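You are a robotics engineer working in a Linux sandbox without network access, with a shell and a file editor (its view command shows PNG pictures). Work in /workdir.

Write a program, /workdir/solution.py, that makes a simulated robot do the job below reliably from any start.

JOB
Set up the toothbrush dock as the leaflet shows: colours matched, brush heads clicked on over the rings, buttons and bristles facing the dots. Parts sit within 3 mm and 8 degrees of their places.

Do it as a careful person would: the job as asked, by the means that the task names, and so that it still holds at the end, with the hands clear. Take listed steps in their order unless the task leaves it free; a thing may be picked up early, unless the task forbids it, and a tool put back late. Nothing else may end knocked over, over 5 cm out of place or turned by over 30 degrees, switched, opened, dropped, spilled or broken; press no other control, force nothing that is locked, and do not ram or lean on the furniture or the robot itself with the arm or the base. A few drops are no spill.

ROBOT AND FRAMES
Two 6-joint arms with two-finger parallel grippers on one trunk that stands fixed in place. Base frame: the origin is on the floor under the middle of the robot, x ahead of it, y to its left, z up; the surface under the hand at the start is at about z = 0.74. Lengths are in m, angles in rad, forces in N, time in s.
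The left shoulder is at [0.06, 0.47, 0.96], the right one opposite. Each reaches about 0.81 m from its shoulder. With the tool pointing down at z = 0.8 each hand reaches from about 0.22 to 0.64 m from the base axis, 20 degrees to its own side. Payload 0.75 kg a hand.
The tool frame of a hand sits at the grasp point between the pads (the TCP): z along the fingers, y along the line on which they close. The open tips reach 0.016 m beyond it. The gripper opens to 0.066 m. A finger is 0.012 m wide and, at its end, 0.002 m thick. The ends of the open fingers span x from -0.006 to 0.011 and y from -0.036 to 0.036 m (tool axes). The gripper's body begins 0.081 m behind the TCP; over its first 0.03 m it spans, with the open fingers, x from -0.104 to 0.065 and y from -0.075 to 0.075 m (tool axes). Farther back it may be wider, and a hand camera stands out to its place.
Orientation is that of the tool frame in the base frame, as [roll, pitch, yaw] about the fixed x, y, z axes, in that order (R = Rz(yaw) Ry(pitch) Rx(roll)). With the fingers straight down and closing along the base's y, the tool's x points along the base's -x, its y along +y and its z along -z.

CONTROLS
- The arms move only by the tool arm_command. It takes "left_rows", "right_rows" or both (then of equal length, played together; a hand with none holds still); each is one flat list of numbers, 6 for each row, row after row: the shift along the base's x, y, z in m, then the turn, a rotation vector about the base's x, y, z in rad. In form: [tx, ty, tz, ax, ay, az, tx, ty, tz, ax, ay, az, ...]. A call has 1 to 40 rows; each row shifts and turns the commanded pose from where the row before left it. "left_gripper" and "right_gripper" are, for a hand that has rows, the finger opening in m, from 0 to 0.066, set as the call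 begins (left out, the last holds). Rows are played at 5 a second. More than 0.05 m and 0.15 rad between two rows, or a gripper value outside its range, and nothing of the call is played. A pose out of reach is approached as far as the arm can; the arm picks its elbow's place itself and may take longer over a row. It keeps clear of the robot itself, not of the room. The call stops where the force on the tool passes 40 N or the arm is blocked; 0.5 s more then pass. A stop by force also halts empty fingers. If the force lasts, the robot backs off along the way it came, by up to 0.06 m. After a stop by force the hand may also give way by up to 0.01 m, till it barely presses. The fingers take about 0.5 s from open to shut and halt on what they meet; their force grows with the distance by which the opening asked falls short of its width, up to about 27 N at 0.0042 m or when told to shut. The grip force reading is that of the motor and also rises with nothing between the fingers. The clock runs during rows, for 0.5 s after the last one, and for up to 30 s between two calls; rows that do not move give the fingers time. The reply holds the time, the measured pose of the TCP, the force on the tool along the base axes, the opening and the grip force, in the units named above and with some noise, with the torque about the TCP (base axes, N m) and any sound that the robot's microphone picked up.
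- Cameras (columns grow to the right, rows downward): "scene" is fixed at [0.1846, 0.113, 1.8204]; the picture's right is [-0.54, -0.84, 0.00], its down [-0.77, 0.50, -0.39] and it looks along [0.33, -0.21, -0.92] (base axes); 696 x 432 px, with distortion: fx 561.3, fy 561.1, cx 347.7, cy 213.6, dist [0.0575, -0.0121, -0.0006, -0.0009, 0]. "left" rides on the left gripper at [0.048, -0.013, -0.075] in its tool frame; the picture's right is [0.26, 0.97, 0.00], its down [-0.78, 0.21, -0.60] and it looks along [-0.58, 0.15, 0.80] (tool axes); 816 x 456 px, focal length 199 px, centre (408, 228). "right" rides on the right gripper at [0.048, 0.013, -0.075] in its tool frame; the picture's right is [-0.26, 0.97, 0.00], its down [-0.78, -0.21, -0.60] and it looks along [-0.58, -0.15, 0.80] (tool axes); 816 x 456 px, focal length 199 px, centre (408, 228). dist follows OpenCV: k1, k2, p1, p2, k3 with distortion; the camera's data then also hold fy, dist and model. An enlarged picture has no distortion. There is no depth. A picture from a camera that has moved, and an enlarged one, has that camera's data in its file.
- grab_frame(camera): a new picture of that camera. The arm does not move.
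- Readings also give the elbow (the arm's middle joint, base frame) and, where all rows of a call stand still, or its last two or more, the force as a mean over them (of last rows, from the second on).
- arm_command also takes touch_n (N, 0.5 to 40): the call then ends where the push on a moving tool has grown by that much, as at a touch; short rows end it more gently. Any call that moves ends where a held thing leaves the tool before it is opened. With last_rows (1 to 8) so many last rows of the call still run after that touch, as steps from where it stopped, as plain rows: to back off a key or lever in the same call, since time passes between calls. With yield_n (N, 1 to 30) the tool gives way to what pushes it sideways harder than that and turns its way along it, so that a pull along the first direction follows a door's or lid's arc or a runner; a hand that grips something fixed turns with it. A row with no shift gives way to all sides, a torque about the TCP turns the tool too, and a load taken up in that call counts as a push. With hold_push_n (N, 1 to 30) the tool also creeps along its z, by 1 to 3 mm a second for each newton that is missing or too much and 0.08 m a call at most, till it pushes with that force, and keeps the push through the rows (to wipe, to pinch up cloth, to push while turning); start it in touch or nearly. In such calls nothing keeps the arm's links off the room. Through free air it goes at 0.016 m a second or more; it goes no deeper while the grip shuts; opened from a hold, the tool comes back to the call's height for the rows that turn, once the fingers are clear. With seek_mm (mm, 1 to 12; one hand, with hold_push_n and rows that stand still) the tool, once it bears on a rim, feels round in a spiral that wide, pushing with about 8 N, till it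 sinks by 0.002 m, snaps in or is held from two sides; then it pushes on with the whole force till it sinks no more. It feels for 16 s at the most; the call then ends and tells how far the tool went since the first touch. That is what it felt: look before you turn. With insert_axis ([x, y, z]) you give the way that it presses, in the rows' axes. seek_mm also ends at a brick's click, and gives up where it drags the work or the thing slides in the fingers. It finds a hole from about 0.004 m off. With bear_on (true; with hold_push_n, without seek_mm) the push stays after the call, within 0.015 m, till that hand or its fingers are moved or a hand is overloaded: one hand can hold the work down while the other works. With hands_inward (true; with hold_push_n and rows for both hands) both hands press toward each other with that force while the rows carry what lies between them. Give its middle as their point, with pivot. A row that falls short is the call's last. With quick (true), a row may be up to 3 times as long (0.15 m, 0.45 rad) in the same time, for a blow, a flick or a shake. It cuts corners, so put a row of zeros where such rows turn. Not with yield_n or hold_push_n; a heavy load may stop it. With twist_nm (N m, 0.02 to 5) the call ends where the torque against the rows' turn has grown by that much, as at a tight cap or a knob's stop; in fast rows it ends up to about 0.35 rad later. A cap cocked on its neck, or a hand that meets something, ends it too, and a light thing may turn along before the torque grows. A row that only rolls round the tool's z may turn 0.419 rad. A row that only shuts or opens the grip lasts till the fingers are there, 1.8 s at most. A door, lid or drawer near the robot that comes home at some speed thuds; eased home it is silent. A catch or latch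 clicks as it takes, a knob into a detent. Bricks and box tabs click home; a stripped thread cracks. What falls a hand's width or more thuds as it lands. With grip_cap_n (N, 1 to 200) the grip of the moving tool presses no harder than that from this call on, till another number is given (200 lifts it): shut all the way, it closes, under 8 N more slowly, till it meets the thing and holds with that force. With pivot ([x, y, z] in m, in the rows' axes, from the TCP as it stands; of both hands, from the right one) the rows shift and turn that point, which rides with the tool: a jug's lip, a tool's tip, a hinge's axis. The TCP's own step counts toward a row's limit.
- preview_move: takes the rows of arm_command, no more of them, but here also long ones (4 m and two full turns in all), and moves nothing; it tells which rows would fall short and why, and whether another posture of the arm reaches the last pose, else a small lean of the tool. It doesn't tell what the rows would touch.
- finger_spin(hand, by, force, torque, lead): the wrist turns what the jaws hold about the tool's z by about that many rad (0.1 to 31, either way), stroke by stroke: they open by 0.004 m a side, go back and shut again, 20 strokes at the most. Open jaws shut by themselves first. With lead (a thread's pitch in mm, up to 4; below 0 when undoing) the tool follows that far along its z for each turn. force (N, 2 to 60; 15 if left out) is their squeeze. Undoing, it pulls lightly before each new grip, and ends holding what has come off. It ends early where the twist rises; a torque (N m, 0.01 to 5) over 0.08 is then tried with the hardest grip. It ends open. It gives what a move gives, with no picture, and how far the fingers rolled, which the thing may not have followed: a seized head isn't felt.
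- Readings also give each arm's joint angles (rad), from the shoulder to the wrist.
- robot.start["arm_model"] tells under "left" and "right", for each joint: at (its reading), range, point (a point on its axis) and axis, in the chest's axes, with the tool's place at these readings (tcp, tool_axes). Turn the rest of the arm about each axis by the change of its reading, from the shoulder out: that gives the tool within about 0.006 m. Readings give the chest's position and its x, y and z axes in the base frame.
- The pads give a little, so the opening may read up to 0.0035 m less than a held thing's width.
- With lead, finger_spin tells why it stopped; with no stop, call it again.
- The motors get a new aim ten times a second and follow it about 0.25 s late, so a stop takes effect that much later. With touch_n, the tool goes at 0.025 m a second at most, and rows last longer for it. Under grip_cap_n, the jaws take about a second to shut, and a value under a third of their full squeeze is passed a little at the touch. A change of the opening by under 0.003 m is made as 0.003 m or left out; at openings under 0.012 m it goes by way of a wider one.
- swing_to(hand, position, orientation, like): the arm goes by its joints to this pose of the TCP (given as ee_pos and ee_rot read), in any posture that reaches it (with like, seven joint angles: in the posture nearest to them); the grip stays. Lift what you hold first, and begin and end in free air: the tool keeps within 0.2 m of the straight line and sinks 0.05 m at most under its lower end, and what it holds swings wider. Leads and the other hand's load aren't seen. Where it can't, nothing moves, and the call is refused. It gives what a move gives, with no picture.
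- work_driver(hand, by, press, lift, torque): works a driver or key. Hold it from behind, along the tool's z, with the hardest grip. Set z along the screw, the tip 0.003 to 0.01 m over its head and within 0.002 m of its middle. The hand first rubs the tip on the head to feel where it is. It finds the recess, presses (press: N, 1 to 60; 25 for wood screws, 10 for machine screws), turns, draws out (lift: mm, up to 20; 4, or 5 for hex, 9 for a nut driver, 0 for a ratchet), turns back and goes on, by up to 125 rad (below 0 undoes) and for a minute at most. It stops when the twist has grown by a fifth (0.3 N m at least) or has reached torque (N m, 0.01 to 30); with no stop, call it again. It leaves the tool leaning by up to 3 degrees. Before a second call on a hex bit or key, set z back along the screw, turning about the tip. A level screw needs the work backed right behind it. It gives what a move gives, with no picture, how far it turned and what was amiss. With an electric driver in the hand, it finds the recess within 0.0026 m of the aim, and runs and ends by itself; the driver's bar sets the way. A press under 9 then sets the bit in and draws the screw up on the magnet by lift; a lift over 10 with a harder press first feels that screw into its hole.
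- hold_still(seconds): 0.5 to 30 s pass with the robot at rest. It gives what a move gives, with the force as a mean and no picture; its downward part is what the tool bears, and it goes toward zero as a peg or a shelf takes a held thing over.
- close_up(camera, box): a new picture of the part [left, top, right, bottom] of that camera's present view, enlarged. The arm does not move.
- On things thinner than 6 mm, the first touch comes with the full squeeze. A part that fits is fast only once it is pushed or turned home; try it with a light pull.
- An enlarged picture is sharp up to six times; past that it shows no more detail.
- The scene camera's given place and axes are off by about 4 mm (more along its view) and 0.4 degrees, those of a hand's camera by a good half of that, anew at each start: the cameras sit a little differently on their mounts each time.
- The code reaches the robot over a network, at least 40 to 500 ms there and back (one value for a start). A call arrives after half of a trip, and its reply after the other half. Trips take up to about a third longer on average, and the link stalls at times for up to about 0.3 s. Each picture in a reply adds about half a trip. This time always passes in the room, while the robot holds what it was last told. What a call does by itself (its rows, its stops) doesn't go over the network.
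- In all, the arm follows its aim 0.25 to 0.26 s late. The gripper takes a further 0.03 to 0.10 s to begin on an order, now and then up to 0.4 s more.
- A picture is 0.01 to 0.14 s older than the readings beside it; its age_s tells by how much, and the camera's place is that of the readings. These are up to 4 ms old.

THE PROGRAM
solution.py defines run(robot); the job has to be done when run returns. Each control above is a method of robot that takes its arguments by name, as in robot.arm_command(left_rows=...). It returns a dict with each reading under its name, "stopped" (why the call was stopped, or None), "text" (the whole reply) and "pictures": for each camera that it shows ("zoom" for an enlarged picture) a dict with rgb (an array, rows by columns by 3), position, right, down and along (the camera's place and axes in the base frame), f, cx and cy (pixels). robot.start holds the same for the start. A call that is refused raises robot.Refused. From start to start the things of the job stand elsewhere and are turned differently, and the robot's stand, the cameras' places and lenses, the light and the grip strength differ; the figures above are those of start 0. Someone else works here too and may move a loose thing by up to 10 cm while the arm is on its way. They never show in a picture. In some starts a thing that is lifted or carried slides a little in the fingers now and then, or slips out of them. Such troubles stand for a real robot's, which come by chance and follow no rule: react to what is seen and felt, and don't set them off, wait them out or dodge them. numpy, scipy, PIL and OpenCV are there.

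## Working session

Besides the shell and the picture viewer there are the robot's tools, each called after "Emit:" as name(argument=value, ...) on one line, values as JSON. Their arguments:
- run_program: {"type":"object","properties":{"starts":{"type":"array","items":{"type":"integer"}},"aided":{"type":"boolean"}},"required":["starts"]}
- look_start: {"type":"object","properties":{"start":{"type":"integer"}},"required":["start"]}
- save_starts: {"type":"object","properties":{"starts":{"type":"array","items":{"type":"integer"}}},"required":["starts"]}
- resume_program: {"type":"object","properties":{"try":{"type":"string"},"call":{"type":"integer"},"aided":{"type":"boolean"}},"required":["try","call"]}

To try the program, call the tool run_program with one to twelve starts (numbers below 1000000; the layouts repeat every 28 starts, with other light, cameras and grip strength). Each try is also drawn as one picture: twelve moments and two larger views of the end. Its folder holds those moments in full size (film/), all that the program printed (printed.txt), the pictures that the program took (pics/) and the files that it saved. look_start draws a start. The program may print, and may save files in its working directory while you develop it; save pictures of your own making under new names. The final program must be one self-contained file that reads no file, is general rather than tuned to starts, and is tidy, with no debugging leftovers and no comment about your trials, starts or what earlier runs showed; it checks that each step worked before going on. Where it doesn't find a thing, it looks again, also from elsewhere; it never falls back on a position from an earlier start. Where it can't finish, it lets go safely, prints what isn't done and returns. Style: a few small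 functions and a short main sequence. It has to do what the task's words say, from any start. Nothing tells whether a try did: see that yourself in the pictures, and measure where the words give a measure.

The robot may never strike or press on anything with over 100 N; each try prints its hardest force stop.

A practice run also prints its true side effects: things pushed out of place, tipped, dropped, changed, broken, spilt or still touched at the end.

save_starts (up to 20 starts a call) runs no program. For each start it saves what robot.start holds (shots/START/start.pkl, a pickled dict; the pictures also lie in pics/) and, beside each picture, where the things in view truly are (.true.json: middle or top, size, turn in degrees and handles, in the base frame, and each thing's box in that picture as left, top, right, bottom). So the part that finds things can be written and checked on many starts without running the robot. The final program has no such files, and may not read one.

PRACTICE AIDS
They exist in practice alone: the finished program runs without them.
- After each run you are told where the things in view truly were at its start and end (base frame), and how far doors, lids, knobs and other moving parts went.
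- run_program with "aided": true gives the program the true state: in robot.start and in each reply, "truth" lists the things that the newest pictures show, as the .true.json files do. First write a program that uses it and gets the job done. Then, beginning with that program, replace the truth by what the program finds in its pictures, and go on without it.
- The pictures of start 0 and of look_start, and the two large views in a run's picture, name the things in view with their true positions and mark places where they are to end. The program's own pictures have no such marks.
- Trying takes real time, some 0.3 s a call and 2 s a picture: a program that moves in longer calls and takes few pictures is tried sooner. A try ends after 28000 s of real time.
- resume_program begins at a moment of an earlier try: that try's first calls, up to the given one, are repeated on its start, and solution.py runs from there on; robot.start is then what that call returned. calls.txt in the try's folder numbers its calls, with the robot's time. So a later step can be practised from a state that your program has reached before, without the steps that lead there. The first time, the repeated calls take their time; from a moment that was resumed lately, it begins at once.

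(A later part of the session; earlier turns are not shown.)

```bash
cd /workdir && cat src/f_world.py src/g_plan.py src/h_move.py
```

```text
# ---------------------------------------------------------------- what stands where

FAR, HIGH = 0.67, TABLE + 0.165


def white_of(rgb):
    """The colour cast of the brightest pixels that are not clipped."""
    pixels = rgb.reshape(-1, 3).astype(float)
    pixels = pixels[pixels.max(1) < 250]
    cast = np.median(pixels[pixels.min(1) >= np.percentile(pixels.min(1), 85)], 0)
    return cast / cast.mean()


class World:
    """The arms and all that is known about the things on the table."""

    def __init__(self, robot):
        self.robot = robot
        self.arms = [Arm(robot, side) for side in ("left", "right")]
        self.white = {arm: white_of(arm.lens["rgb"]) for arm in self.arms}
        self.dock = Thing("dock", dock_shape(), standing(120))
        self.trays = [Thing("tray", tray_shape(), standing(45, np.pi)) for _ in range(2)]
        self.steps = leaflet_steps(self.dock)
        self.seats = [seat for step in self.steps for seat in step]
        self.parts = list(dict.fromkeys(part for seat in self.seats for part in seat.parts))
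        self.stands, self.lost, self.surveying, self.high = [], {}, True, HIGH

    @property
    def things(self):
        return [thing for thing in [self.dock] + self.trays + self.stands + self.parts if thing.T is not None]

    def obstacles(self, skip=None):
        return [(thing.shape, thing.T) for thing in self.things if thing is not skip]

    def look(self, arm, around=None):
        """A view from an arm's camera: all of it, or enlarged so that it just holds these points."""
        size, zoom = np.array(arm.lens["rgb"].shape[1::-1]), 1
        if around is not None:
            q = apply(inv(arm.T @ arm.mount), around)
            uv = np.clip(q[:, :2] / np.maximum(q[:, 2:], 0.01) * arm.lens["f"] + size / 2, 0, size)
            zoom = min(6, (size / (np.ptp(uv, axis=0) + 16)).min())
        if zoom < 1.2:
            picture = self.robot.grab_frame(camera=arm.side)["pictures"][arm.side]
        else:
            half = size / zoom / 2
            middle = np.clip((uv.min(0) + uv.max(0)) / 2, half, size - half)
            box = [int(x) for x in (*(middle - half), *(middle + half))]
            picture = self.robot.close_up(camera=arm.side, box=box)["pictures"]["zoom"]
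        arm.read = arm.joints(camera_pose(picture) @ inv(arm.given_mount))
        return View(picture, arm.T @ arm.mount, self.white[arm], self.obstacles() + [(finger_shape(arm.width), arm.T)])

    def floor(self, P):
        """The height of the table, tray or dock under these points."""
        height = np.full(np.shape(P)[:-1], TABLE)
        for thing, half, top in [(tray, (0.105, 0.13), TRAY_FLOOR) for tray in self.trays] + [(self.dock, (0.146, 0.042), DOCK_FLOOR)]:
            if thing.T is not None:
                height[(np.abs(apply(inv(thing.T), P)[..., :2]) < half).all(-1)] = TABLE + top
        return height

    def unseen(self, P, radii):
        """How far spheres reach in where something may stand unseen: behind or beside the work, or low in a survey."""
        height = P[..., 2] - TABLE
        behind = P[..., 0] + radii - (FAR + 0.3 * height)
        edge = max([tray.T[1, 3] + 0.13 for tray in self.trays if tray.T is not None] + [0.36])
        beside = np.minimum(np.minimum(P[..., 1] + radii - edge, P[..., 0] + radii - 0.5), 0.15 - height + radii)
        low = (self.high - P[..., 2] + radii) * self.surveying
        return np.maximum(np.maximum(behind, beside), np.maximum(low, 0)).max(-1)

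    def free_spots(self, part):
        """Places on the bare table or a tray with room around them."""
        P = np.stack(np.meshgrid(np.arange(0.34, 0.63, 0.035), np.arange(-0.35, 0.36, 0.035), TABLE), -1).reshape(-1, 3)
        P[:, 2] = self.floor(P)
        P = P[P[:, 2] < TABLE + DOCK_FLOOR / 2]
        room = clearance(P[:, None] + UP * 0.008, np.zeros(1), self.obstacles(skip=part), 0.06)
        return [Seat("spot", None, p / MM, 4, [part]) for p in P[room > part.shape.balls()[:, 3].max() + 0.022]]


# ---------------------------------------------------------------- planning

LEANS = np.array([-20, 0, 15, 30, 40, 50, 62, 75, 90]) * DEG
TURNS = np.arange(24) * 15 * DEG
BACK_OFF, LIFT, HOVER = 0.045, 0.03, 0.008
NO_WAY, DETOUR = 1e3, 9


def downward(azimuth, lean):
    """Orientation of a tool that points down, leaning toward an azimuth, its camera on the lower side."""
    return about(2, azimuth) @ about(1, -np.asarray(lean)) @ np.diag([-1.0, 1, -1])


class Grasps:
    """The ways to hold a part: tool poses in its frame (kinds x turns about its axis), with widths and costs.

    If the part is being held, the last kind is that hold."""

    def __init__(self, part):
        kinds = []
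        for height, width, depth, turns, cost in part.grips:
            pad = np.array([3.5, 0, 15.5 - depth]) * MM
            for lean in LEANS:
                R = downward(0, lean)
                tips = (np.array([[-1.9, 0, 15.5], [8.1, 0, 15.5]]) * MM - pad) @ R[2]
                allowed = np.isin(np.arange(0, 360, 15), turns)
                kinds.append((pose(max(height * MM, 0.9 * MM - tips.min()) * UP - R @ pad, R), width * MM,
                              np.where(allowed, cost + 1.5 * (lean < 10 * DEG), NO_WAY)))
        if isinstance(part.carrier, Arm):
            kinds.append((inv(part.place), part.carrier.width + 1.5 * MM, np.zeros(len(TURNS))))
        first, self.widths, self.costs = map(np.array, zip(*kinds))
        self.poses = np.array([pose(turn=UP * turn) for turn in TURNS]) @ first[:, None]
        for failed in part.failed:
            self.costs += 4 * (norm((self.poses - failed)[..., :3, :3].reshape(self.costs.shape + (9,))) < 0.6)


def strain(arm, tools):
    """A cost that grows as the arm nears the end of its reach, of a joint's range, or a straight wrist."""
    q = backward(arm.shoulder, tools)
    stretch = norm(tools[..., :3, 3] - HAND * tools[..., :3, 2] - arm.shoulder)
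    spare = np.minimum(q - JOINT_LOW, JOINT_HIGH - q)[..., [0, 1, 3, 4, 5]].min(-1)
    cost = (np.maximum(stretch - 0.575, 0) / 0.012) ** 2 + (np.maximum(0.45 - spare, 0) / 0.25) ** 2
    return np.where((stretch > 0.598) | (spare < 0.1), NO_WAY, cost + 0.3 * q[..., 3] ** 2)


def spheres(arm, tools, balls):
    """Middles and radii of the balls that ride on these tool poses, with those of the forearm."""
    P = np.einsum("...ij,nj->...ni", tools[..., :3, :3], balls[:, :3]) + tools[..., None, :3, 3]
    q = backward(arm.shoulder, tools)
    along = (about(2, q[..., 0]) @ about(1, q[..., 1] + q[..., 2] - np.pi / 2))[..., None, :, 0]
    forearm = (tools[..., :3, 3] - HAND * tools[..., :3, 2])[..., None, :] - along * np.array([0.05, 0.1, 0.16, 0.22])[:, None]
    return np.concatenate([P, forearm], -2), np.r_[balls[:, 3], [0.04] * 4]


def clearance(P, radii, obstacles, enough=0.03):
    """The least gap between spheres and (shape, pose) obstacles."""
    least = np.full(P.shape[:-1], enough)
    for shape, T in obstacles:
        B = np.array(shape.blocks)
        low, high = np.c_[B[:, :2] - B[:, 2:4], B[:, 5]].min(0), np.c_[B[:, :2] + B[:, 2:4], B[:, 6]].max(0)
        local = apply(inv(T), P)
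        near = (np.abs(local - (low + high) / 2) - (high - low) / 2).max(-1) < enough + radii
        least[near] = np.minimum(least[near], shape.distance(local[near]) - np.broadcast_to(radii, near.shape)[near])
    return least.min(-1)


def rate(world, arm, part, grasps, T, lift, quick=False):
    """For each grasp of a part at pose T: the cost of taking or leaving it there, and the best opening."""
    G = grasps.poses
    tools = T @ G
    cost = np.max([strain(arm, x) for x in (tools, pose(UP * lift) @ tools, tools @ pose(-UP * BACK_OFF))], 0)
    cost += np.where(np.abs(tools[..., 2, 1]) > 0.72, NO_WAY, (tools[..., 2, 1] / 0.2) ** 2)
    foot = np.einsum("...ji,...j->...i", G[..., :3, :3], -G[..., :3, 3]) - arm.mount[:3, 3]
    cost += (np.maximum(np.arctan2(foot[..., 0], foot[..., 2]) / DEG - 3, 0) / 5) ** 2
    cost += ((np.arccos(np.clip(-tools[..., 2, 2], -1, 1)) - 25 * DEG) / (30 * DEG)) ** 2
    opening = np.zeros(cost.shape)
    others = world.obstacles(skip=part)
    for width in () if quick else set(grasps.widths):
        ok = (cost < NO_WAY) & (grasps.widths == width)[:, None]
        if not ok.any():
            continue
        way_in = np.array([tools[ok] @ pose(-UP * d) for d in np.linspace(0, BACK_OFF, 5)])
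        way_up = np.array([pose(UP * d) @ tools[ok] for d in np.linspace(0, lift, 3)])
        held = clearance(*spheres(arm, way_up, hand_balls(width)), others).min(0)
        openings = np.minimum(width + np.array([20, 13, 8]) * MM, OPEN)
        gaps = []
        for wide in openings:
            P, radii = spheres(arm, way_in, hand_balls(wide))
            gaps.append(np.minimum(clearance(P, radii, others + [(part.shape, T)]).min(0), held))
        room = np.max(gaps, 0)
        low = (P[0, ..., 2] - radii).min(-1) < min(apply(T, part.shape.points())[:, 2].min(), TABLE + DOCK_FLOOR) - 0.5 * MM
        cost[ok] += NO_WAY * (low | (room < 1.5 * MM)) + (np.maximum(9 * MM - room, 0) / (3.5 * MM)) ** 2
        cost[ok] += (world.unseen(P, radii).max(0) / 0.012) ** 2
        opening[ok] = openings[np.argmax(gaps, 0)]
    return cost, opening


def push_cost(arm, tools):
    """Where a part is pressed on, the wrist should bear little of that."""
    q = backward(arm.shoulder, tools)
    forearm = (about(2, q[..., 0]) @ about(1, q[..., 1] + q[..., 2] - np.pi / 2))[..., 0]
    torque = np.cross(tools[..., :3, 2], UP)
    return (np.abs((torque * forearm).sum(-1)) / 0.5) ** 2 + (norm(torque) / 0.6) ** 2


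def joined(take, leave):
    """The summed costs of all grasps, for each turn that the part makes between the two (turn x kind x turn)."""
    steps = np.arange(len(TURNS))
    return take + np.moveaxis(leave[..., (steps[:, None] + steps) % len(TURNS)], -2, 0)


class Move:
    """The cheapest of some carries by one arm, to a seat or to a spot on the way."""

    def __init__(self, arm, part, seat, grasps, costs, take, leave):
        turn, kind, at = np.unravel_index(costs.argmin(), costs.shape)
        self.cost, self.arm, self.part, self.seat = costs.min(), arm, part, seat
        self.grasp, self.width, self.turn = grasps.poses[kind, at], grasps.widths[kind], pose(turn=UP * TURNS[turn])
        self.take_opening, self.leave_opening = take[kind, at], leave[kind, (at + turn) % len(TURNS)]

    @property
    def goal(self):
        return self.seat.T @ self.turn


def carries(world, seat, part):
    """Yields the best carries straight to the seat, then a list of those to free spots from which it can be reached."""
    grasps = Grasps(part)
    takes, leaves = {}, {}
    for arm in world.arms:
        if isinstance(part.carrier, Arm):
            cost = np.full(grasps.costs.shape, NO_WAY)
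            cost[-1, 0] *= arm is not part.carrier
            takes[arm] = cost, cost
        else:
            cost, opening = rate(world, arm, part, grasps, part.T, LIFT)
            takes[arm] = cost + grasps.costs, opening
        cost, opening = rate(world, arm, part, grasps, shifted(seat.T, UP * 4 * MM), seat.depth + HOVER)
        leaves[arm] = cost + (part.kind == "head") * push_cost(arm, seat.T @ grasps.poses), opening
    yield [Move(arm, part, seat, grasps, joined(takes[arm][0], leaves[arm][0])[:1 if part.keyed else None], takes[arm][1], leaves[arm][1])
           for arm in world.arms]

    def by_way_of(spot, quick):
        rests = {arm: rate(world, arm, part, grasps, spot.T, HOVER, quick) for arm in world.arms}
        onward = np.min([joined(leaves[arm][0] + grasps.costs, rests[arm][0]).min((1, 2)) for arm in world.arms], 0)
        onward = DETOUR + (onward[:, None, None] if part.keyed else onward.min())
        return min((Move(arm, part, spot, grasps, joined(takes[arm][0], rests[arm][0]) + onward, takes[arm][1], rests[arm][1])
                    for arm in world.arms), key=lambda move: move.cost)

    spots = sorted(world.free_spots(part), key=lambda spot: by_way_of(spot, True).cost)
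    yield [by_way_of(spot, False) for spot in spots[:15:3]]


def plan(world, seat, parts):
    """The best carry of one of these parts toward a seat."""
    offers = [carries(world, seat, part) for part in parts]
    moves = [move for offer in offers for move in next(offer)]
    if min(move.cost for move in moves) > DETOUR + 3:
        moves += [move for offer in offers for move in next(offer)]
    return min(moves, key=lambda move: move.cost)


# ---------------------------------------------------------------- moving

def hand_and_load(arm, opening=0):
    balls = hand_balls(max(arm.width, opening))
    if arm.load:
        load = arm.load.shape.balls()
        balls = np.r_[balls, np.c_[apply(arm.load.place, load[:, :3]), load[:, 3]]]
    return balls


def room(world, arm, tools, balls):
    """The least gap, up to 3 cm, that the hand has at these poses."""
    P, radii = spheres(arm, tools, balls)
    above = (P[..., 2] - radii).min(-1) - TABLE
    return np.min([clearance(P, radii, world.obstacles(skip=arm.load)), above, 0.03 - world.unseen(P, radii)], 0)


def travel(world, arm, goal, opening=None):
    """Takes the hand and its load to a pose: up and back as far as needed, across, and down again."""
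    balls = hand_and_load(arm, opening or 0)

    def gaps(path):
        return room(world, arm, forward(arm.shoulder, path), balls)

    def ways_out(T):
        """Straight ways from T to places with more room, each with its cost and the room at its end."""
        home = unit((arm.shoulder - T[:3, 3]) * [1, 1, 0])
        for up in (0, 0.03, 0.06, 0.1, 0.14, 0.19):
            for back in (0 * UP, -0.05 * T[:3, 2], 0.05 * home, 0.11 * home):
                shift = UP * up + back
                if not shift.any() or strain(arm, shifted(T, shift)) < NO_WAY:
                    path = np.r_[[arm.joints(T)], arm.line(T, shifted(T, shift), 0.016)]
                    free = gaps(path)
                    yield norm(shift) + 60 * max(min(free[0], 0.012) - MM - free.min(), 0), path, free[-1]

    outs, ins = list(ways_out(arm.T)), list(ways_out(goal))
    pairs = [(a[0] + b[0] + 20 * max(0.025 - min(a[2], b[2]), 0), a, b) for a in outs for b in ins]
    best, route = np.inf, None
    for bound, a, b in sorted(pairs, key=lambda pair: pair[0]):
        if bound >= best:
            break
        rows = int(np.abs((b[1][-1] - a[1][-1]) / JOINT_STEP).max()) + 2
        across = np.linspace(a[1][-1], b[1][-1], 2 * rows + 1)
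        cost = a[0] + b[0] + 20 * max(0.025 - gaps(across).min(), 0)
        if cost < best:
            best, route = cost, np.r_[a[1][1:], across[2::2], b[1][-2::-1]]
    arm.follow(route, opening)


def park(world, arm):
    """Takes a hand up and to its own side, out of the other's way."""
    goal = pose((0.32, arm.shoulder[1], 1.05), downward(0, 20 * DEG))
    if norm(gap(arm.T, goal)[:3]) > 0.05:
        travel(world, arm, goal)


def make_way(world, arm):
    park(world, world.arms[1 - world.arms.index(arm)])


def viewpoint(world, arm, point, distance, azimuth, lean):
    """The cost and tool pose of the best view of a point from about this distance and direction."""
    azimuths, leans, scales = np.meshgrid(TURNS, np.arange(-15, 61, 7.5) * DEG, (0.85, 1, 1.2, 1.45))
    tools = np.zeros(leans.shape + (4, 4))
    tools[..., :3, :3], tools[..., 3, 3] = downward(azimuths, leans), 1
    sight = arm.mount[:3, 3] + distance * scales[..., None] * unit(np.array([-0.12, 0, 1]))
    tools[..., :3, 3] = point - np.einsum("...ij,...j->...i", tools[..., :3, :3], sight)
    cost = strain(arm, tools) + (wrap(azimuths - azimuth) / 0.4) ** 2 + ((leans - lean) / 0.2) ** 2 + (np.log(scales) / 0.25) ** 2
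    best = np.argsort(cost, axis=None)[:200]
    tools, cost = tools.reshape(-1, 4, 4)[best], cost.ravel()[best]
    cost += ((0.03 - room(world, arm, tools, hand_and_load(arm))) / 0.004) ** 2
    return cost.min(), tools[cost.argmin()]


def bearing(arm, point):
    return np.arctan2(*(point - arm.shoulder)[1::-1])


def peer(world, arms, point, distance, turn=0.0, lean=0.0, azimuth=None):
    """Aims the camera of the best placed of some arms at a point. turn counts from the arm's own direction."""
    views = {arm: viewpoint(world, arm, point, distance, bearing(arm, point) + turn if azimuth is None else azimuth, lean)
             for arm in arms}
    arm = min(views, key=lambda arm: views[arm][0])
    make_way(world, arm)
    if views[arm][0] < NO_WAY:
        travel(world, arm, views[arm][1])
    return arm
```

```bash
cd /workdir && cat src/i_find.py
```

```text
# ---------------------------------------------------------------- finding things

POSTS = [(0.46, 0.0), (0.48, -0.36), (0.5, 0.26), (0.6, -0.36), (0.36, -0.2), (0.36, 0.16), (0.5, 0.48), (0.5, -0.16),
         (0.62, 0.2), (0.36, -0.5), (0.66, -0.14), (0.68, -0.5), (0.36, 0.44), (0.7, 0.05)]
COARSE = (12, 8, 5, 3, 2)
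ABSENT, LIKELY, SURE = range(3)


def pixels(view, shape, T, length):
    return length * view.f[0] / norm(apply(T, shape.middle) - view.eye)


def spread_of(shift, height, tilt, yaw):
    return np.array([shift * MM, shift * MM, height * MM, tilt, tilt, yaw])


def track(view, thing, reach, spread, others=()):
    """Finds a thing again within reach (mm) of its pose, or near other poses. Returns its pose and the share of its edges found."""
    shape, T = thing.shape, thing.T
    start = best_shift(view, shape, T, max(pixels(view, shape, T, reach * MM), 4))
    found = [fit(view, shape, T, spread, COARSE[2:])] + [fit(view, shape, first, spread, COARSE, T) for first in (start, T)]
    found += [fit(view, shape, other, spread, (18,) + COARSE) for other in others]
    scores = [support(view, shape, placed) @ [2, -1] - 4 * (k > 0) - 10 * (k > 2) for k, placed in enumerate(found)]
    T = found[np.argmax(scores)]
    return T, share(view, shape, T)


def best_of(view, shape, starts, spread):
    """The best fit from some first guesses, and by how many edge points it beats those that are turned otherwise."""
    found = [fit(view, shape, T, spread, (18,) + COARSE) for T in starts]
    scores = np.array([support(view, shape, placed) @ [2, -1] for placed in found])
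    best = found[scores.argmax()]
    others = [score for score, placed in zip(scores, found) if norm(gap(best, placed)[3:]) > 30 * DEG]
    return best, scores.max() - max(others, default=0)


def rolls(T, pivot=(0, 0, 0)):
    """The pose T in eight turns about a line along its axis."""
    return [T @ pose(pivot) @ turn @ inv(pose(pivot)) for turn in standing(8)]


def slid(view, shape, T, reach):
    """The pose T, moved on its level by up to about reach (m) to where its outline matches best."""
    middle = apply(T, shape.middle)
    seen_at = apply(best_shift(view, shape, T, pixels(view, shape, T, reach)), shape.middle)
    return shifted(T, view.at_height(view.project(seen_at), middle[2]) - middle)


def close_view(world, arm, thing, poses):
    """A close-up that holds a thing in all these poses."""
    thing.put(poses[0])
    view = world.look(arm, np.concatenate([apply(T, thing.shape.points(0.015)) for T in poses]))
    thing.put(None)
    return view


def heading(world, arm, thing, T):
    """Finds the way in which a lying thing points."""
    heart = pose(apply(T, thing.shape.heart))
    turned = [heart @ turn @ inv(heart) @ T for turn in standing(24)]
    view = close_view(world, arm, thing, turned)
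    return best_of(view, thing.shape, [slid(view, thing.shape, T, 0.012) for T in turned], spread_of(10, 6, 0.2, 0.2))[0]


def examine(world, arm, thing, T, rough=False):
    """Checks a pose in a close-up. Returns the refined pose and how sure it is."""
    shape = thing.shape
    view = close_view(world, arm, thing, [T])
    spread = spread_of(20, 20, 0.08, 0.1) if rough else spread_of(10, 4, 0.02 if tilt_of(T) < 0.2 else 0.2, 0.3)
    if thing.kind == "handle" and tilt_of(T) < 0.2:
        view.blockers.append((stand_shape(60, 60, 1, 14), T))
    T, lead = best_of(view, shape, [slid(view, shape, start, 0.014) for start in (rolls(T, shape.heart) if thing.keyed else [T])], spread)
    if thing.keyed and colour_score(view, shape, T) > 0.1:
        T, lead = best_of(view, shape, rolls(T), spread)
    seen, due = support(view, shape, T)
    whole = len(shape.edges(apply(inv(T), view.eye))[1])
    likely = seen > 0.5 * due and seen > 0.3 * whole and colour_score(view, shape, T) > 0.15
    sure = likely and seen > 0.62 * due and seen > 0.5 * whole and (lead > 15 or not thing.keyed)
    note(view, thing, T, seen, due, whole, int(likely) + int(sure), lead)
    return T, SURE if sure else LIKELY if likely else ABSENT


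def note(*a):
    pass


def unexplained(world, arm, view, thing):
    """A mask of the pixels that are not taken up by the fingers or by known things which look like this one."""
    groups = [apply(part.T, part.shape.points(3 * MM)) for part in world.parts if part.T is not None]
    if thing.kind == "tray":
        groups += [apply(tray.T, tray.shape.points()) for tray in world.trays if tray.T is not None]
    if world.dock.T is not None and thing is not world.dock:
        groups += [apply(world.dock.T, np.array(circle(9, 22, 8, (x, -26))) * MM) for x in SOCKETS.values()]
    free = np.ones(view.size[::-1], np.float32)
    for points in groups + [apply(arm.T, corners) for corners in finger_shape(arm.width).corners]:
        if apply(inv(view.T), points)[:, 2].min() > 0.005:
            cv2.fillConvexPoly(free, cv2.convexHull(np.clip(view.project(points), -2000, 3000).astype(np.int32)), 0)
    free[[0, -1]] = free[:, [0, -1]] = 0
    return free


def offers(world, arm, view, things, fallen):
    """Where in a wide view these things may be, standing and maybe lying: (score, name, pose), likeliest first."""
    found = []
    for thing in {thing.name: thing for thing in things}.values():
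        free, count = unexplained(world, arm, view, thing), 1 + sum(other.name == thing.name for other in things)
        for lies in (False, True)[:1 + fallen]:
            stances = [T for T in thing.stances if (tilt_of(T) > 0.5) == lies]
            found += [(score - 0.1 * lies, thing.name, T) for score, T in (proposals(view, thing.shape, stances, free, count) if stances else ())]
    return sorted(found, key=lambda offer: -offer[0])


def identify(world, arm, view, things, least, fallen=False, rough=False):
    """Places those of the things that a wide view and its close-ups show. Returns the ones that are not sure yet."""
    doubtful = []
    for _, name, T in offers(world, arm, view, things, fallen):
        thing = next((thing for thing in things if thing.name == name and thing.T is None), None)
        if thing is None or colour_score(view, thing.shape, T, unexplained(world, arm, view, thing)) < least:
            continue
        if thing in world.parts:
            heart = apply(T, thing.shape.heart)
            T = shifted(T, view.at_height(view.project(heart), heart[2] + world.floor(heart) - TABLE) - heart)
        T, grade = examine(world, arm, thing, heading(world, arm, thing, T) if tilt_of(T) > 0.5 else T, rough)
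        twins = [other for other in world.things if other.kind == thing.kind]
        if grade and all(norm(apply(other.T, thing.shape.middle) - apply(T, thing.shape.middle)) > 0.012 for other in twins):
            thing.put(T)
            doubtful += [thing] * (grade == LIKELY)
    return doubtful


def confirm(world, thing, rough=False):
    """Looks at a thing from near by, and from more sides if need be. It counts as not found if the doubt remains."""
    T, votes = thing.T, 0
    for turn in (0, 1, -1):
        arm = peer(world, world.arms, apply(T, thing.shape.middle), 0.22 if thing in world.parts else 0.3, turn, 0.45)
        seen_at, grade = examine(world, arm, thing, T, rough)
        T, votes = seen_at if grade else T, votes + grade
        thing.put(T)
        if grade == SURE:
            return
    if votes < 2:
        thing.put(None)


def search(world, things, near=None, rough=False):
    """Looks from one place after another, then from other sides and for fainter signs, until these things are found."""
    posts = [np.array([*post, TABLE]) for post in POSTS]
    if near is not None:
        near = np.array([*near[:2], TABLE])
        posts = sorted(posts + [near], key=lambda post: norm(post - near))
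    world.surveying = True
    for count, (turn, post) in enumerate((turn, post) for turn in (0, 0.9, -0.9) for post in posts):
        missing = [thing for thing in things if thing.T is None and (thing.kind != "tray" or turn == 0)]
        if missing:
            arm = peer(world, world.arms, post, 0.3 - 0.04 * abs(turn), turn)
            wary = near is not None or count > 2
            for thing in identify(world, arm, world.look(arm), missing, 0.14 if turn else 0.22 if wary else 0.35, wary, rough):
                confirm(world, thing, rough)
    world.surveying = False
    for thing in things:
        if thing.T is None and thing.kind != "tray":
            raise Failure("the " + thing.name + " was not found")
        if thing.T is not None and thing not in world.parts and not rough:
            thing.put(upright((*thing.T[:2, 3], TABLE), yaw_of(thing.T)))


def survey(world):
    """Finds the trays and all parts, and notes the holders and pegs in which parts stand."""
    search(world, world.parts + world.trays)
    for part in world.parts:
        if part.kind in STANDS and tilt_of(part.T) < 0.2 and world.floor(part.T[:3, 3]) > TABLE:
            world.stands.append(Thing(part.kind + " stand", stand_shape(*STANDS[part.kind])))
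            world.stands[-1].put(part.T)
    return True


# ---------------------------------------------------------------- calibration

def calibrate_mount(world, arm):
    """Corrects the camera's place on the hand by where it sees the open fingers."""
    fingers = finger_shape(arm.width)
    fingers.solids = []
    view = world.look(arm, apply(arm.T, [(5 * MM, y, z) for y in (-0.047, 0.047) for z in (0.018, -0.02)]))
    view.blockers = []
    T = fit(view, fingers, best_shift(view, fingers, arm.T, 60), spread_of(4, 4, 1e-4, 1e-4), COARSE, arm.T)
    print("mount", arm.side, share(view, fingers, T), gap(arm.T, T) * 1e3)
    if share(view, fingers, T) > 0.7:
        arm.mount = inv(T) @ view.T


def solve_offsets(world, sights):
    """Sets the joint offsets and the dock's pose that best explain all sights of it. Returns the largest miss."""
    def dock(x):
        return upright((x[12], x[13], TABLE), x[14])

    def misses(x):
        offsets = dict(zip(world.arms, (x[:6], x[6:12])))
        return np.array([gap(forward(arm.shoulder, read + offsets[arm]) @ arm.mount @ seen, dock(x)) for arm, read, seen in sights])

    first = np.r_[world.arms[0].offset, world.arms[1].offset, world.dock.T[:2, 3], yaw_of(world.dock.T)]
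    x = least_squares(lambda x: np.r_[(misses(x) / spread_of(2.5, 2.5, 0.008, 0.008)).ravel(), x[:12] / 0.03], first).x
    world.arms[0].offset, world.arms[1].offset = x[:6], x[6:12]
    world.dock.put(dock(x))
    return norm(misses(x)[:, :3]).max()


def calibrate(world):
    """Finds the dock, and learns the true joint angles and the colour cast from views of it by both hands."""
    dock, sights = world.dock, []
    for arm in world.arms:
        calibrate_mount(world, arm)
    search(world, [dock], rough=True)
    world.surveying = True
    for arm in world.arms[::-1]:
        for turn, lean, distance in ((0, 0, 0.3), (0.9, 0.3, 0.27), (0, 0.7, 0.33), (-0.9, 0.3, 0.27), (0, 0.2, 0.4), (0.4, 0, 0.25)):
            peer(world, [arm], dock.T[:3, 3], distance, turn, lean)
            if arm.mount is arm.given_mount:
                calibrate_mount(world, arm)
            view, last = world.look(arm), dock.T
            dock.put(None)
            T = None if identify(world, arm, view, [dock], 0.14, rough=True) else dock.T
            dock.put(last)
            if T is not None:
                plate = apply(T, np.array([(x, y, 20) for x in range(-130, 131, 4) for y in range(-42, 43, 4)]) * MM)
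                world.white[arm] = white_of(sample(view.rgb, view.project(plate[view.shows(plate, skip=dock.shape)])[None]) * world.white[arm])
                sights.append((arm, arm.read, inv(view.T) @ T))
                miss = solve_offsets(world, sights)
                print("calib", arm.side, miss * 1e3, arm.offset * 1e3, world.white[arm] * 100)
    return len({arm for arm, _, _ in sights}) == 2
```

```bash
cd /workdir && cat src/j_work.py; cat g.sh s.sh off.py patch.py t_rg.py
```

```text
# ---------------------------------------------------------------- picking

def refind(world, arm, part, reach):
    """Measures a part again in a close-up before the fingers close on it."""
    view = world.look(arm, apply(part.T, part.shape.points(reach * MM / 2)))
    T, found = track(view, part, reach, spread_of(4, 3, 0.02, 0.03) if tilt_of(part.T) < 0.2 else spread_of(4, 3, 0.05, 0.05))
    if found < 0.4:
        raise Lost(part)
    if part.keyed and found < 0.7:
        turned, lead = best_of(view, part.shape, rolls(T), spread_of(4, 3, 0.02, 0.3))
        if lead > 25 and norm(gap(T, turned)[3:]) > 30 * DEG:
            part.put(turned)
            raise Retry("the " + part.name + " faces another way")
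    part.put(T)


def reach_for(world, move):
    """Brings the open fingers round a part, looking again and again on the way."""
    arm, part = move.arm, move.part
    for back in (0.11, BACK_OFF):
        stop = part.T @ move.grasp @ pose(-UP * back)
        if back == BACK_OFF or (strain(arm, stop) < 3 and room(world, arm, stop, hand_balls(OPEN)) > 0.015):
            travel(world, arm, stop, move.take_opening)
            refind(world, arm, part, 12)
    for back in (0.02, 0):
        arm.glide(part.T @ move.grasp @ pose(-UP * back), 0.008)
        refind(world, arm, part, 5)
    for _ in range(5):
        miss = gap(arm.T, part.T @ move.grasp)[:3]
        print("pick miss", miss * 1e3)
        if norm(miss) < 1.3 * MM:
            return
        arm.glide(shifted(arm.T, 0.7 * miss), 0.005, touching=miss[2] < -3 * MM)
    if norm(miss) > 3 * MM:
        raise Retry("the fingers did not get round the " + part.name)


def pick(world, move):
    """Closes the fingers on a part and lifts it."""
    arm, part = move.arm, move.part
    part.failed.append(move.grasp)
    make_way(world, arm)
    reach_for(world, move)
    arm.grip(0, part.squeeze)
    print("width", arm.width * 1e3, move.width * 1e3)
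    if not -4.5 * MM < arm.width - move.width < 2 * MM:
        arm.grip(move.take_opening)
        raise Retry("the fingers did not close on the " + part.name)
    part.failed.pop()
    arm.load = part
    part.put(shifted(part.T, -arm.T[:3, 1] * apply(inv(arm.T) @ part.T, UP * move.grasp[2, 3])[1]), arm)
    arm.glide(shifted(arm.T, UP * LIFT), 0.006)
    check_load(world, arm)


def check_load(world, arm):
    """Measures how the part now sits in the fingers, where it may have slid down or swung. Returns whether it has."""
    part, before, pads = arm.load, arm.load.T, arm.T @ pose((3.5 * MM, 0, 9 * MM))
    slides = [shifted(before, -UP * drop) for drop in np.arange(0, min(0.8 * part.shape.middle[2], 0.035), 0.008)]
    swings = [pads @ pose(turn=(0, swing * DEG, 0)) @ inv(pads) @ T for T in slides[::2] for swing in range(-100, 101, 10)]
    for others, spread in ((slides, spread_of(3, 3, 0.04, 0.03)), (swings, spread_of(5, 5, 0.1, 0.1))):
        view = world.look(arm, np.concatenate([apply(T, part.shape.points(5 * MM)) for T in others]))
        T, found = track(view, part, 4, spread, others[1:])
        if found > 0.45:
            part.put(T, arm)
            break
    step = gap(before, part.T)
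    return norm(step[:3]) > 5 * MM or norm(step[3:]) > 6 * DEG


# ---------------------------------------------------------------- placing

def offset(move):
    """Shift and turn of the carried part from its goal."""
    return gap(move.goal, move.part.T)


def check_base(world, move):
    """Measures the dock or handle that is to take the part."""
    base = move.seat.base
    if base is not None:
        around = apply(move.goal, np.r_[np.eye(3), -np.eye(3)] * 0.055) if base is world.dock else apply(base.T, base.shape.points(5 * MM))
        T, found = track(world.look(move.arm, around), base, 9, spread_of(4, 4, 0.015, 0.02))
        if found < 0.4:
            raise Lost(base)
        base.put(T, base.carrier)


def sight(world, move):
    """Measures the carried part and its base from one place."""
    if check_load(world, move.arm):
        raise Retry("the " + move.part.name + " has slid in the fingers")
    check_base(world, move)


def steer(move, height, aside=0, touching=False):
    """Brings the carried part to a height over its goal, and most of the way to it sideways."""
    miss = UP * height + aside - offset(move)[:3]
    move.arm.glide(shifted(move.arm.T, miss * [0.7, 0.7, 1]), 0.005, touching=touching)
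    print("  h %.1f" % (height * 1e3), offset(move) * 1e3, move.arm.reply[move.arm.side + "_wrist_force"])


def lower(move, start, aside):
    """Lowers the carried part in short steps until it bears on something, lining it up just over the entry."""
    entry, stride = move.seat.entry, 3.2 * MM
    heights = entry + 1.5 * MM - stride * np.arange(-8, 12)
    for height in heights[(heights < start - MM) & (heights > (-4.5 if move.seat.base else -12) * MM)]:
        for _ in range(5 if move.seat.base and entry < height < entry + stride else 1):
            steer(move, height, aside, touching=height < entry)
            if norm((offset(move)[:3] - aside)[:2]) < 0.7 * MM:
                break
        if height < entry and offset(move)[2] > height + 3.5 * MM:
            return


def insert(world, move):
    """Carries the part over its seat and lowers it in, feeling round where it catches on a rim."""
    arm, part, seat = move.arm, move.part, move.seat
    rests = 5.5 * MM if part.kind == "head" or seat.base is None else 2.5 * MM
    travel(world, arm, shifted(move.goal, UP * (seat.depth + 0.02)) @ inv(part.place))
    sight(world, move)
    height, arm.snapped = seat.depth + 0.006, False
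    for attempt in range(9):
        arm.glide(shifted(move.goal, UP * (height + 0.005)) @ inv(part.place), 0.006)
        aside = 0.5 * MM * (attempt // 2) * np.array([np.cos(2.4 * attempt), np.sin(2.4 * attempt), 0])
        steer(move, height, aside)
        sight(world, move)
        lower(move, height, aside)
        if arm.snapped:
            return
        sight(world, move)
        print("attempt", attempt, part.name, offset(move) * 1e3)
        if offset(move)[2] < rests:
            return
        height = max(offset(move)[2], seat.entry) + 0.005
        arm.glide(shifted(arm.T, UP * (height - offset(move)[2])), 0.005)
    raise Retry("the " + part.name + " does not go in")


def press(move):
    """Pushes a head home, straight and ever harder, until it snaps."""
    arm, part = move.arm, move.part
    q, bias = arm.joints(shifted(move.goal, UP * 3 * MM) @ inv(part.place)), np.zeros(6)
    with suppress(Retry):
        for force in np.arange(4, 41, 3):
            if arm.snapped:
                return
            arm.send([arm.aim_for(q - arm.offset, arm.yielding(part.T[:3, 3], -UP * force) + bias)] * 2)
            print("  F", force, offset(move) * 1e3, arm.reply[arm.side + "_wrist_force"])
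            miss = gap(part.T, move.goal) * [1, 1, 0, 1, 1, 1]
            bias += 0.5 * np.linalg.solve(jacobian(arm.shoulder, arm.q, part.place[:3, 3]), miss)


def let_go(arm, opening):
    """Eases off, opens the fingers and backs away along them."""
    arm.slack = np.zeros(6)
    arm.send([arm.aim_for(arm.read, 0)])
    arm.load.put(arm.load.T)
    arm.load = None
    arm.grip(opening)
    arm.glide(arm.T @ pose(-UP * BACK_OFF), 0.008)


def check_seat(world, move):
    """Looks whether the part that was let go has stayed where it belongs."""
    part, seat = move.part, move.seat
    part.put(move.goal, seat.base)
    with suppress(Lost):
        check_base(world, move)
    T, found = track(world.look(move.arm, apply(part.T, part.shape.points(6 * MM))), part, 6, spread_of(3, 3, 0.04, 0.05))
    miss = gap(move.goal, T)
    print("placed", part.name, seat.name, "%.2f" % found, miss * 1e3)
    part.put(T)
    if found < 0.35:
        raise Lost(part)
    if seat.base is not None and (norm(miss[:3]) > 3 * MM or norm(miss[3:5 + part.keyed]) > 7 * DEG):
        raise Retry("the " + part.name + " does not sit right")


def place(world, move):
    """Seats the carried part, or stands it on a spot. A head counts as seated by its click."""
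    arm, part, seat = move.arm, move.part, move.seat
    insert(world, move)
    clicks = part.kind == "head" and seat.base is not None
    if clicks:
        press(move)
        seat.part = part if arm.snapped else None
    let_go(arm, move.leave_opening)
    if clicks and not seat.part:
        raise Retry("the head did not click on")
    with suppress(Retry if clicks else ()):
        check_seat(world, move)
    if seat.base is not None:
        part.put(move.goal, seat.base)
        seat.part = part


def set_down(world, arm):
    """Lays or stands what a hand holds on a free spot, in whatever way it can, and lets go."""
    part, tools = arm.load, []
    for spot in world.free_spots(part):
        for R in downward(bearing(arm, spot.T[:3, 3]), LEANS):
            T = pose(turn=R) @ part.place
            foot = np.r_[apply(T, part.shape.middle)[:2], apply(T, part.shape.points())[:, 2].min() - MM]
            tools.append(pose(spot.T[:3, 3] - foot, R))
    tools = np.array(tools)
    free = np.minimum(room(world, arm, tools, hand_balls(arm.width + 0.016)) + 0.01, room(world, arm, shifted(tools, UP * 0.012), hand_and_load(arm)))
    tilt = np.arccos(np.abs((tools @ part.place)[:, 2, 2]))
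    goal = tools[(strain(arm, tools) + 400 * np.maximum(0.012 - free, 0) + 5 * np.sin(2 * tilt)).argmin()]
    travel(world, arm, shifted(goal, UP * 0.03))
    arm.glide(goal, 0.005)
    world.lost[part] = part.T
    let_go(arm, arm.width + 0.016)


def carry(world, seat):
    """Takes a part to a seat, or to a free spot on the way there. Returns whether the seat is filled."""
    if seat.part is None and not any(arm.load for arm in world.arms):
        move = plan(world, seat, [part for part in seat.parts if part.carrier is None])
        print(">>", seat.name, move.arm.side, "%.1f" % move.cost, move.seat.name, move.grasp[:3, 3] * 1e3, "lean %.0f" % (np.arccos(-move.grasp[2, 2]) / DEG))
        if move.cost >= NO_WAY:
            raise Lost(move.part)
        pick(world, move)
    for arm in world.arms:
        if arm.load:
            move = plan(world, seat, [arm.load])
            print("  >", "%.1f" % move.cost, move.seat.name)
            place(world, move) if move.cost < NO_WAY else set_down(world, arm)
    return seat.part is not None


# ---------------------------------------------------------------- troubles

def relocate(world, thing, last):
    """Finds a thing that was last seen at a pose: first in a seat close by, else anywhere."""
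    for arm in world.arms:
        park(world, arm)
    world.high = max([HIGH] + [apply(part.T, part.shape.points())[:, 2].max() + 0.015 for part in world.things
                               if thing is world.dock and not isinstance(part.carrier, Arm)])
    places = [seat.T for seat in world.seats if thing in seat.parts and seat.part is None and seat.T is not None] or [last]
    thing.put(next((T for T in places if norm((T - last)[:2, 3]) < 0.02), None))
    if thing.T is not None:
        confirm(world, thing)
    search(world, [thing], last[:3, 3])


def recover(world):
    """Finds out what the hands still hold, lifts it clear, and looks for what has moved or fallen."""
    for arm in world.arms:
        if arm.load:
            part = arm.load
            with suppress(Retry):
                arm.grip(0, part.squeeze)
            if arm.width < 4 * MM:
                part.put(part.T)
                arm.load, world.lost[part] = None, part.T
            if room(world, arm, arm.T, hand_and_load(arm)) < 0.015:
                arm.glide(shifted(arm.T, UP * 0.04), 0.006)
    for thing, last in list(world.lost.items()):
        relocate(world, thing, last)
        del world.lost[thing]


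def persist(world, action, *details):
    """Repeats an action until it reports success, with a recovery before each new try."""
    for _ in range(14):
        try:
            recover(world)
            if action(world, *details):
                return
        except Lost as trouble:
            print("!! LOST", trouble)
            thing = trouble.thing if trouble.thing.carrier is None else world.dock
            world.lost[thing] = thing.T
        except Retry as trouble:
            print("!! RETRY", trouble)
    raise Failure("too many tries")
#!/bin/bash
# g.sh run_startS : short log
grep -E "^(==|>>|!!|  !!|placed|attempt [1-9])" runs/$1/out.txt | cut -c1-${2:-130}
#!/bin/bash
# s.sh NNN : one summary per start
for d in runs/$1_start*; do echo "## $d $(grep -c '^attempt [1-9]' $d/out.txt) re-attempts; $(grep -E '^== checkpoint' $d/out.txt | sed -n 2p | cut -c14-); last: $(grep -E '^==' $d/out.txt | tail -2 | cut -c4- | tr '\n' ' ')"; grep -E "^(!!|  !!)" $d/out.txt | grep -v "heard: snap'\] None" | cut -c1-130 | uniq -c | head -${2:-8}; done
import sys
exec(open('/workdir/xa.py').read().replace("from x0 import print,tool_R","")); load_src(globals()); exec(open('/workdir/xb.py').read())
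track=_track
def note(*a): pass
def sub(f,a,b):
    s=open('/workdir/src/'+f).read(); assert s.count(a)==1,(f,a,s.count(a)); open('/workdir/src/'+f,'w').write(s.replace(a,b))
def redef(f,name,text):
    """replace top-level def/class name (or insert text before 'name' if text lacks it)"""
    import re
    s=open('/workdir/src/'+f).read()
    m=re.search(r'^(def|class) '+name+r'\b.*?(?=^\S|\Z)',s,re.S|re.M)
    m=re.search(r'^(?:def|class) '+name+r'\b[^\n]*\n(?:(?:[ \t][^\n]*)?\n)*',s+'\n',re.M)
    assert m,name
    new=s[:m.start()]+(text.strip('\n')+'\n\n\n' if text.strip() else '')+s[m.end():]
    open('/workdir/src/'+f,'w').write(new.rstrip('\n')+'\n')
exec(open('/workdir/bun.py').read())
from builtins import print
ims=[]
for run,c,ts in (('026_start7','yellow',range(166,204,2)),('026_start27','pink',range(174,202,2))):
    last=None; sh=ring_shape(c,handle_shape(c),125)
    for t in ts:
        v,th,T,T0=load_view(f'runs/{run}/t{t:03d}.pkl')
        v.blockers=[b for b in v.blockers if getattr(b[0],'tag',0) not in (c+' ring',c+' handle')]
        x=Thing('x handle',sh); x.put(T0 if last is None else last)
        T2,s=track(v,x,9,spread_of(4,4,.015,.02)); last=T2
        print(t,'%.2f'%s,(apply(T2,(0,0,.149))*1e3),T2[:2,2]*1e3,'old',apply(T,(0,0,.149))*1e3)
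        if t in (176,188,196,200): ims.append(draw(v,[(sh,T2)])[100:,200:650])
cv2.imwrite('v/a.png',np.vstack([np.hstack(ims[:4]),np.hstack(ims[4:])]))
```

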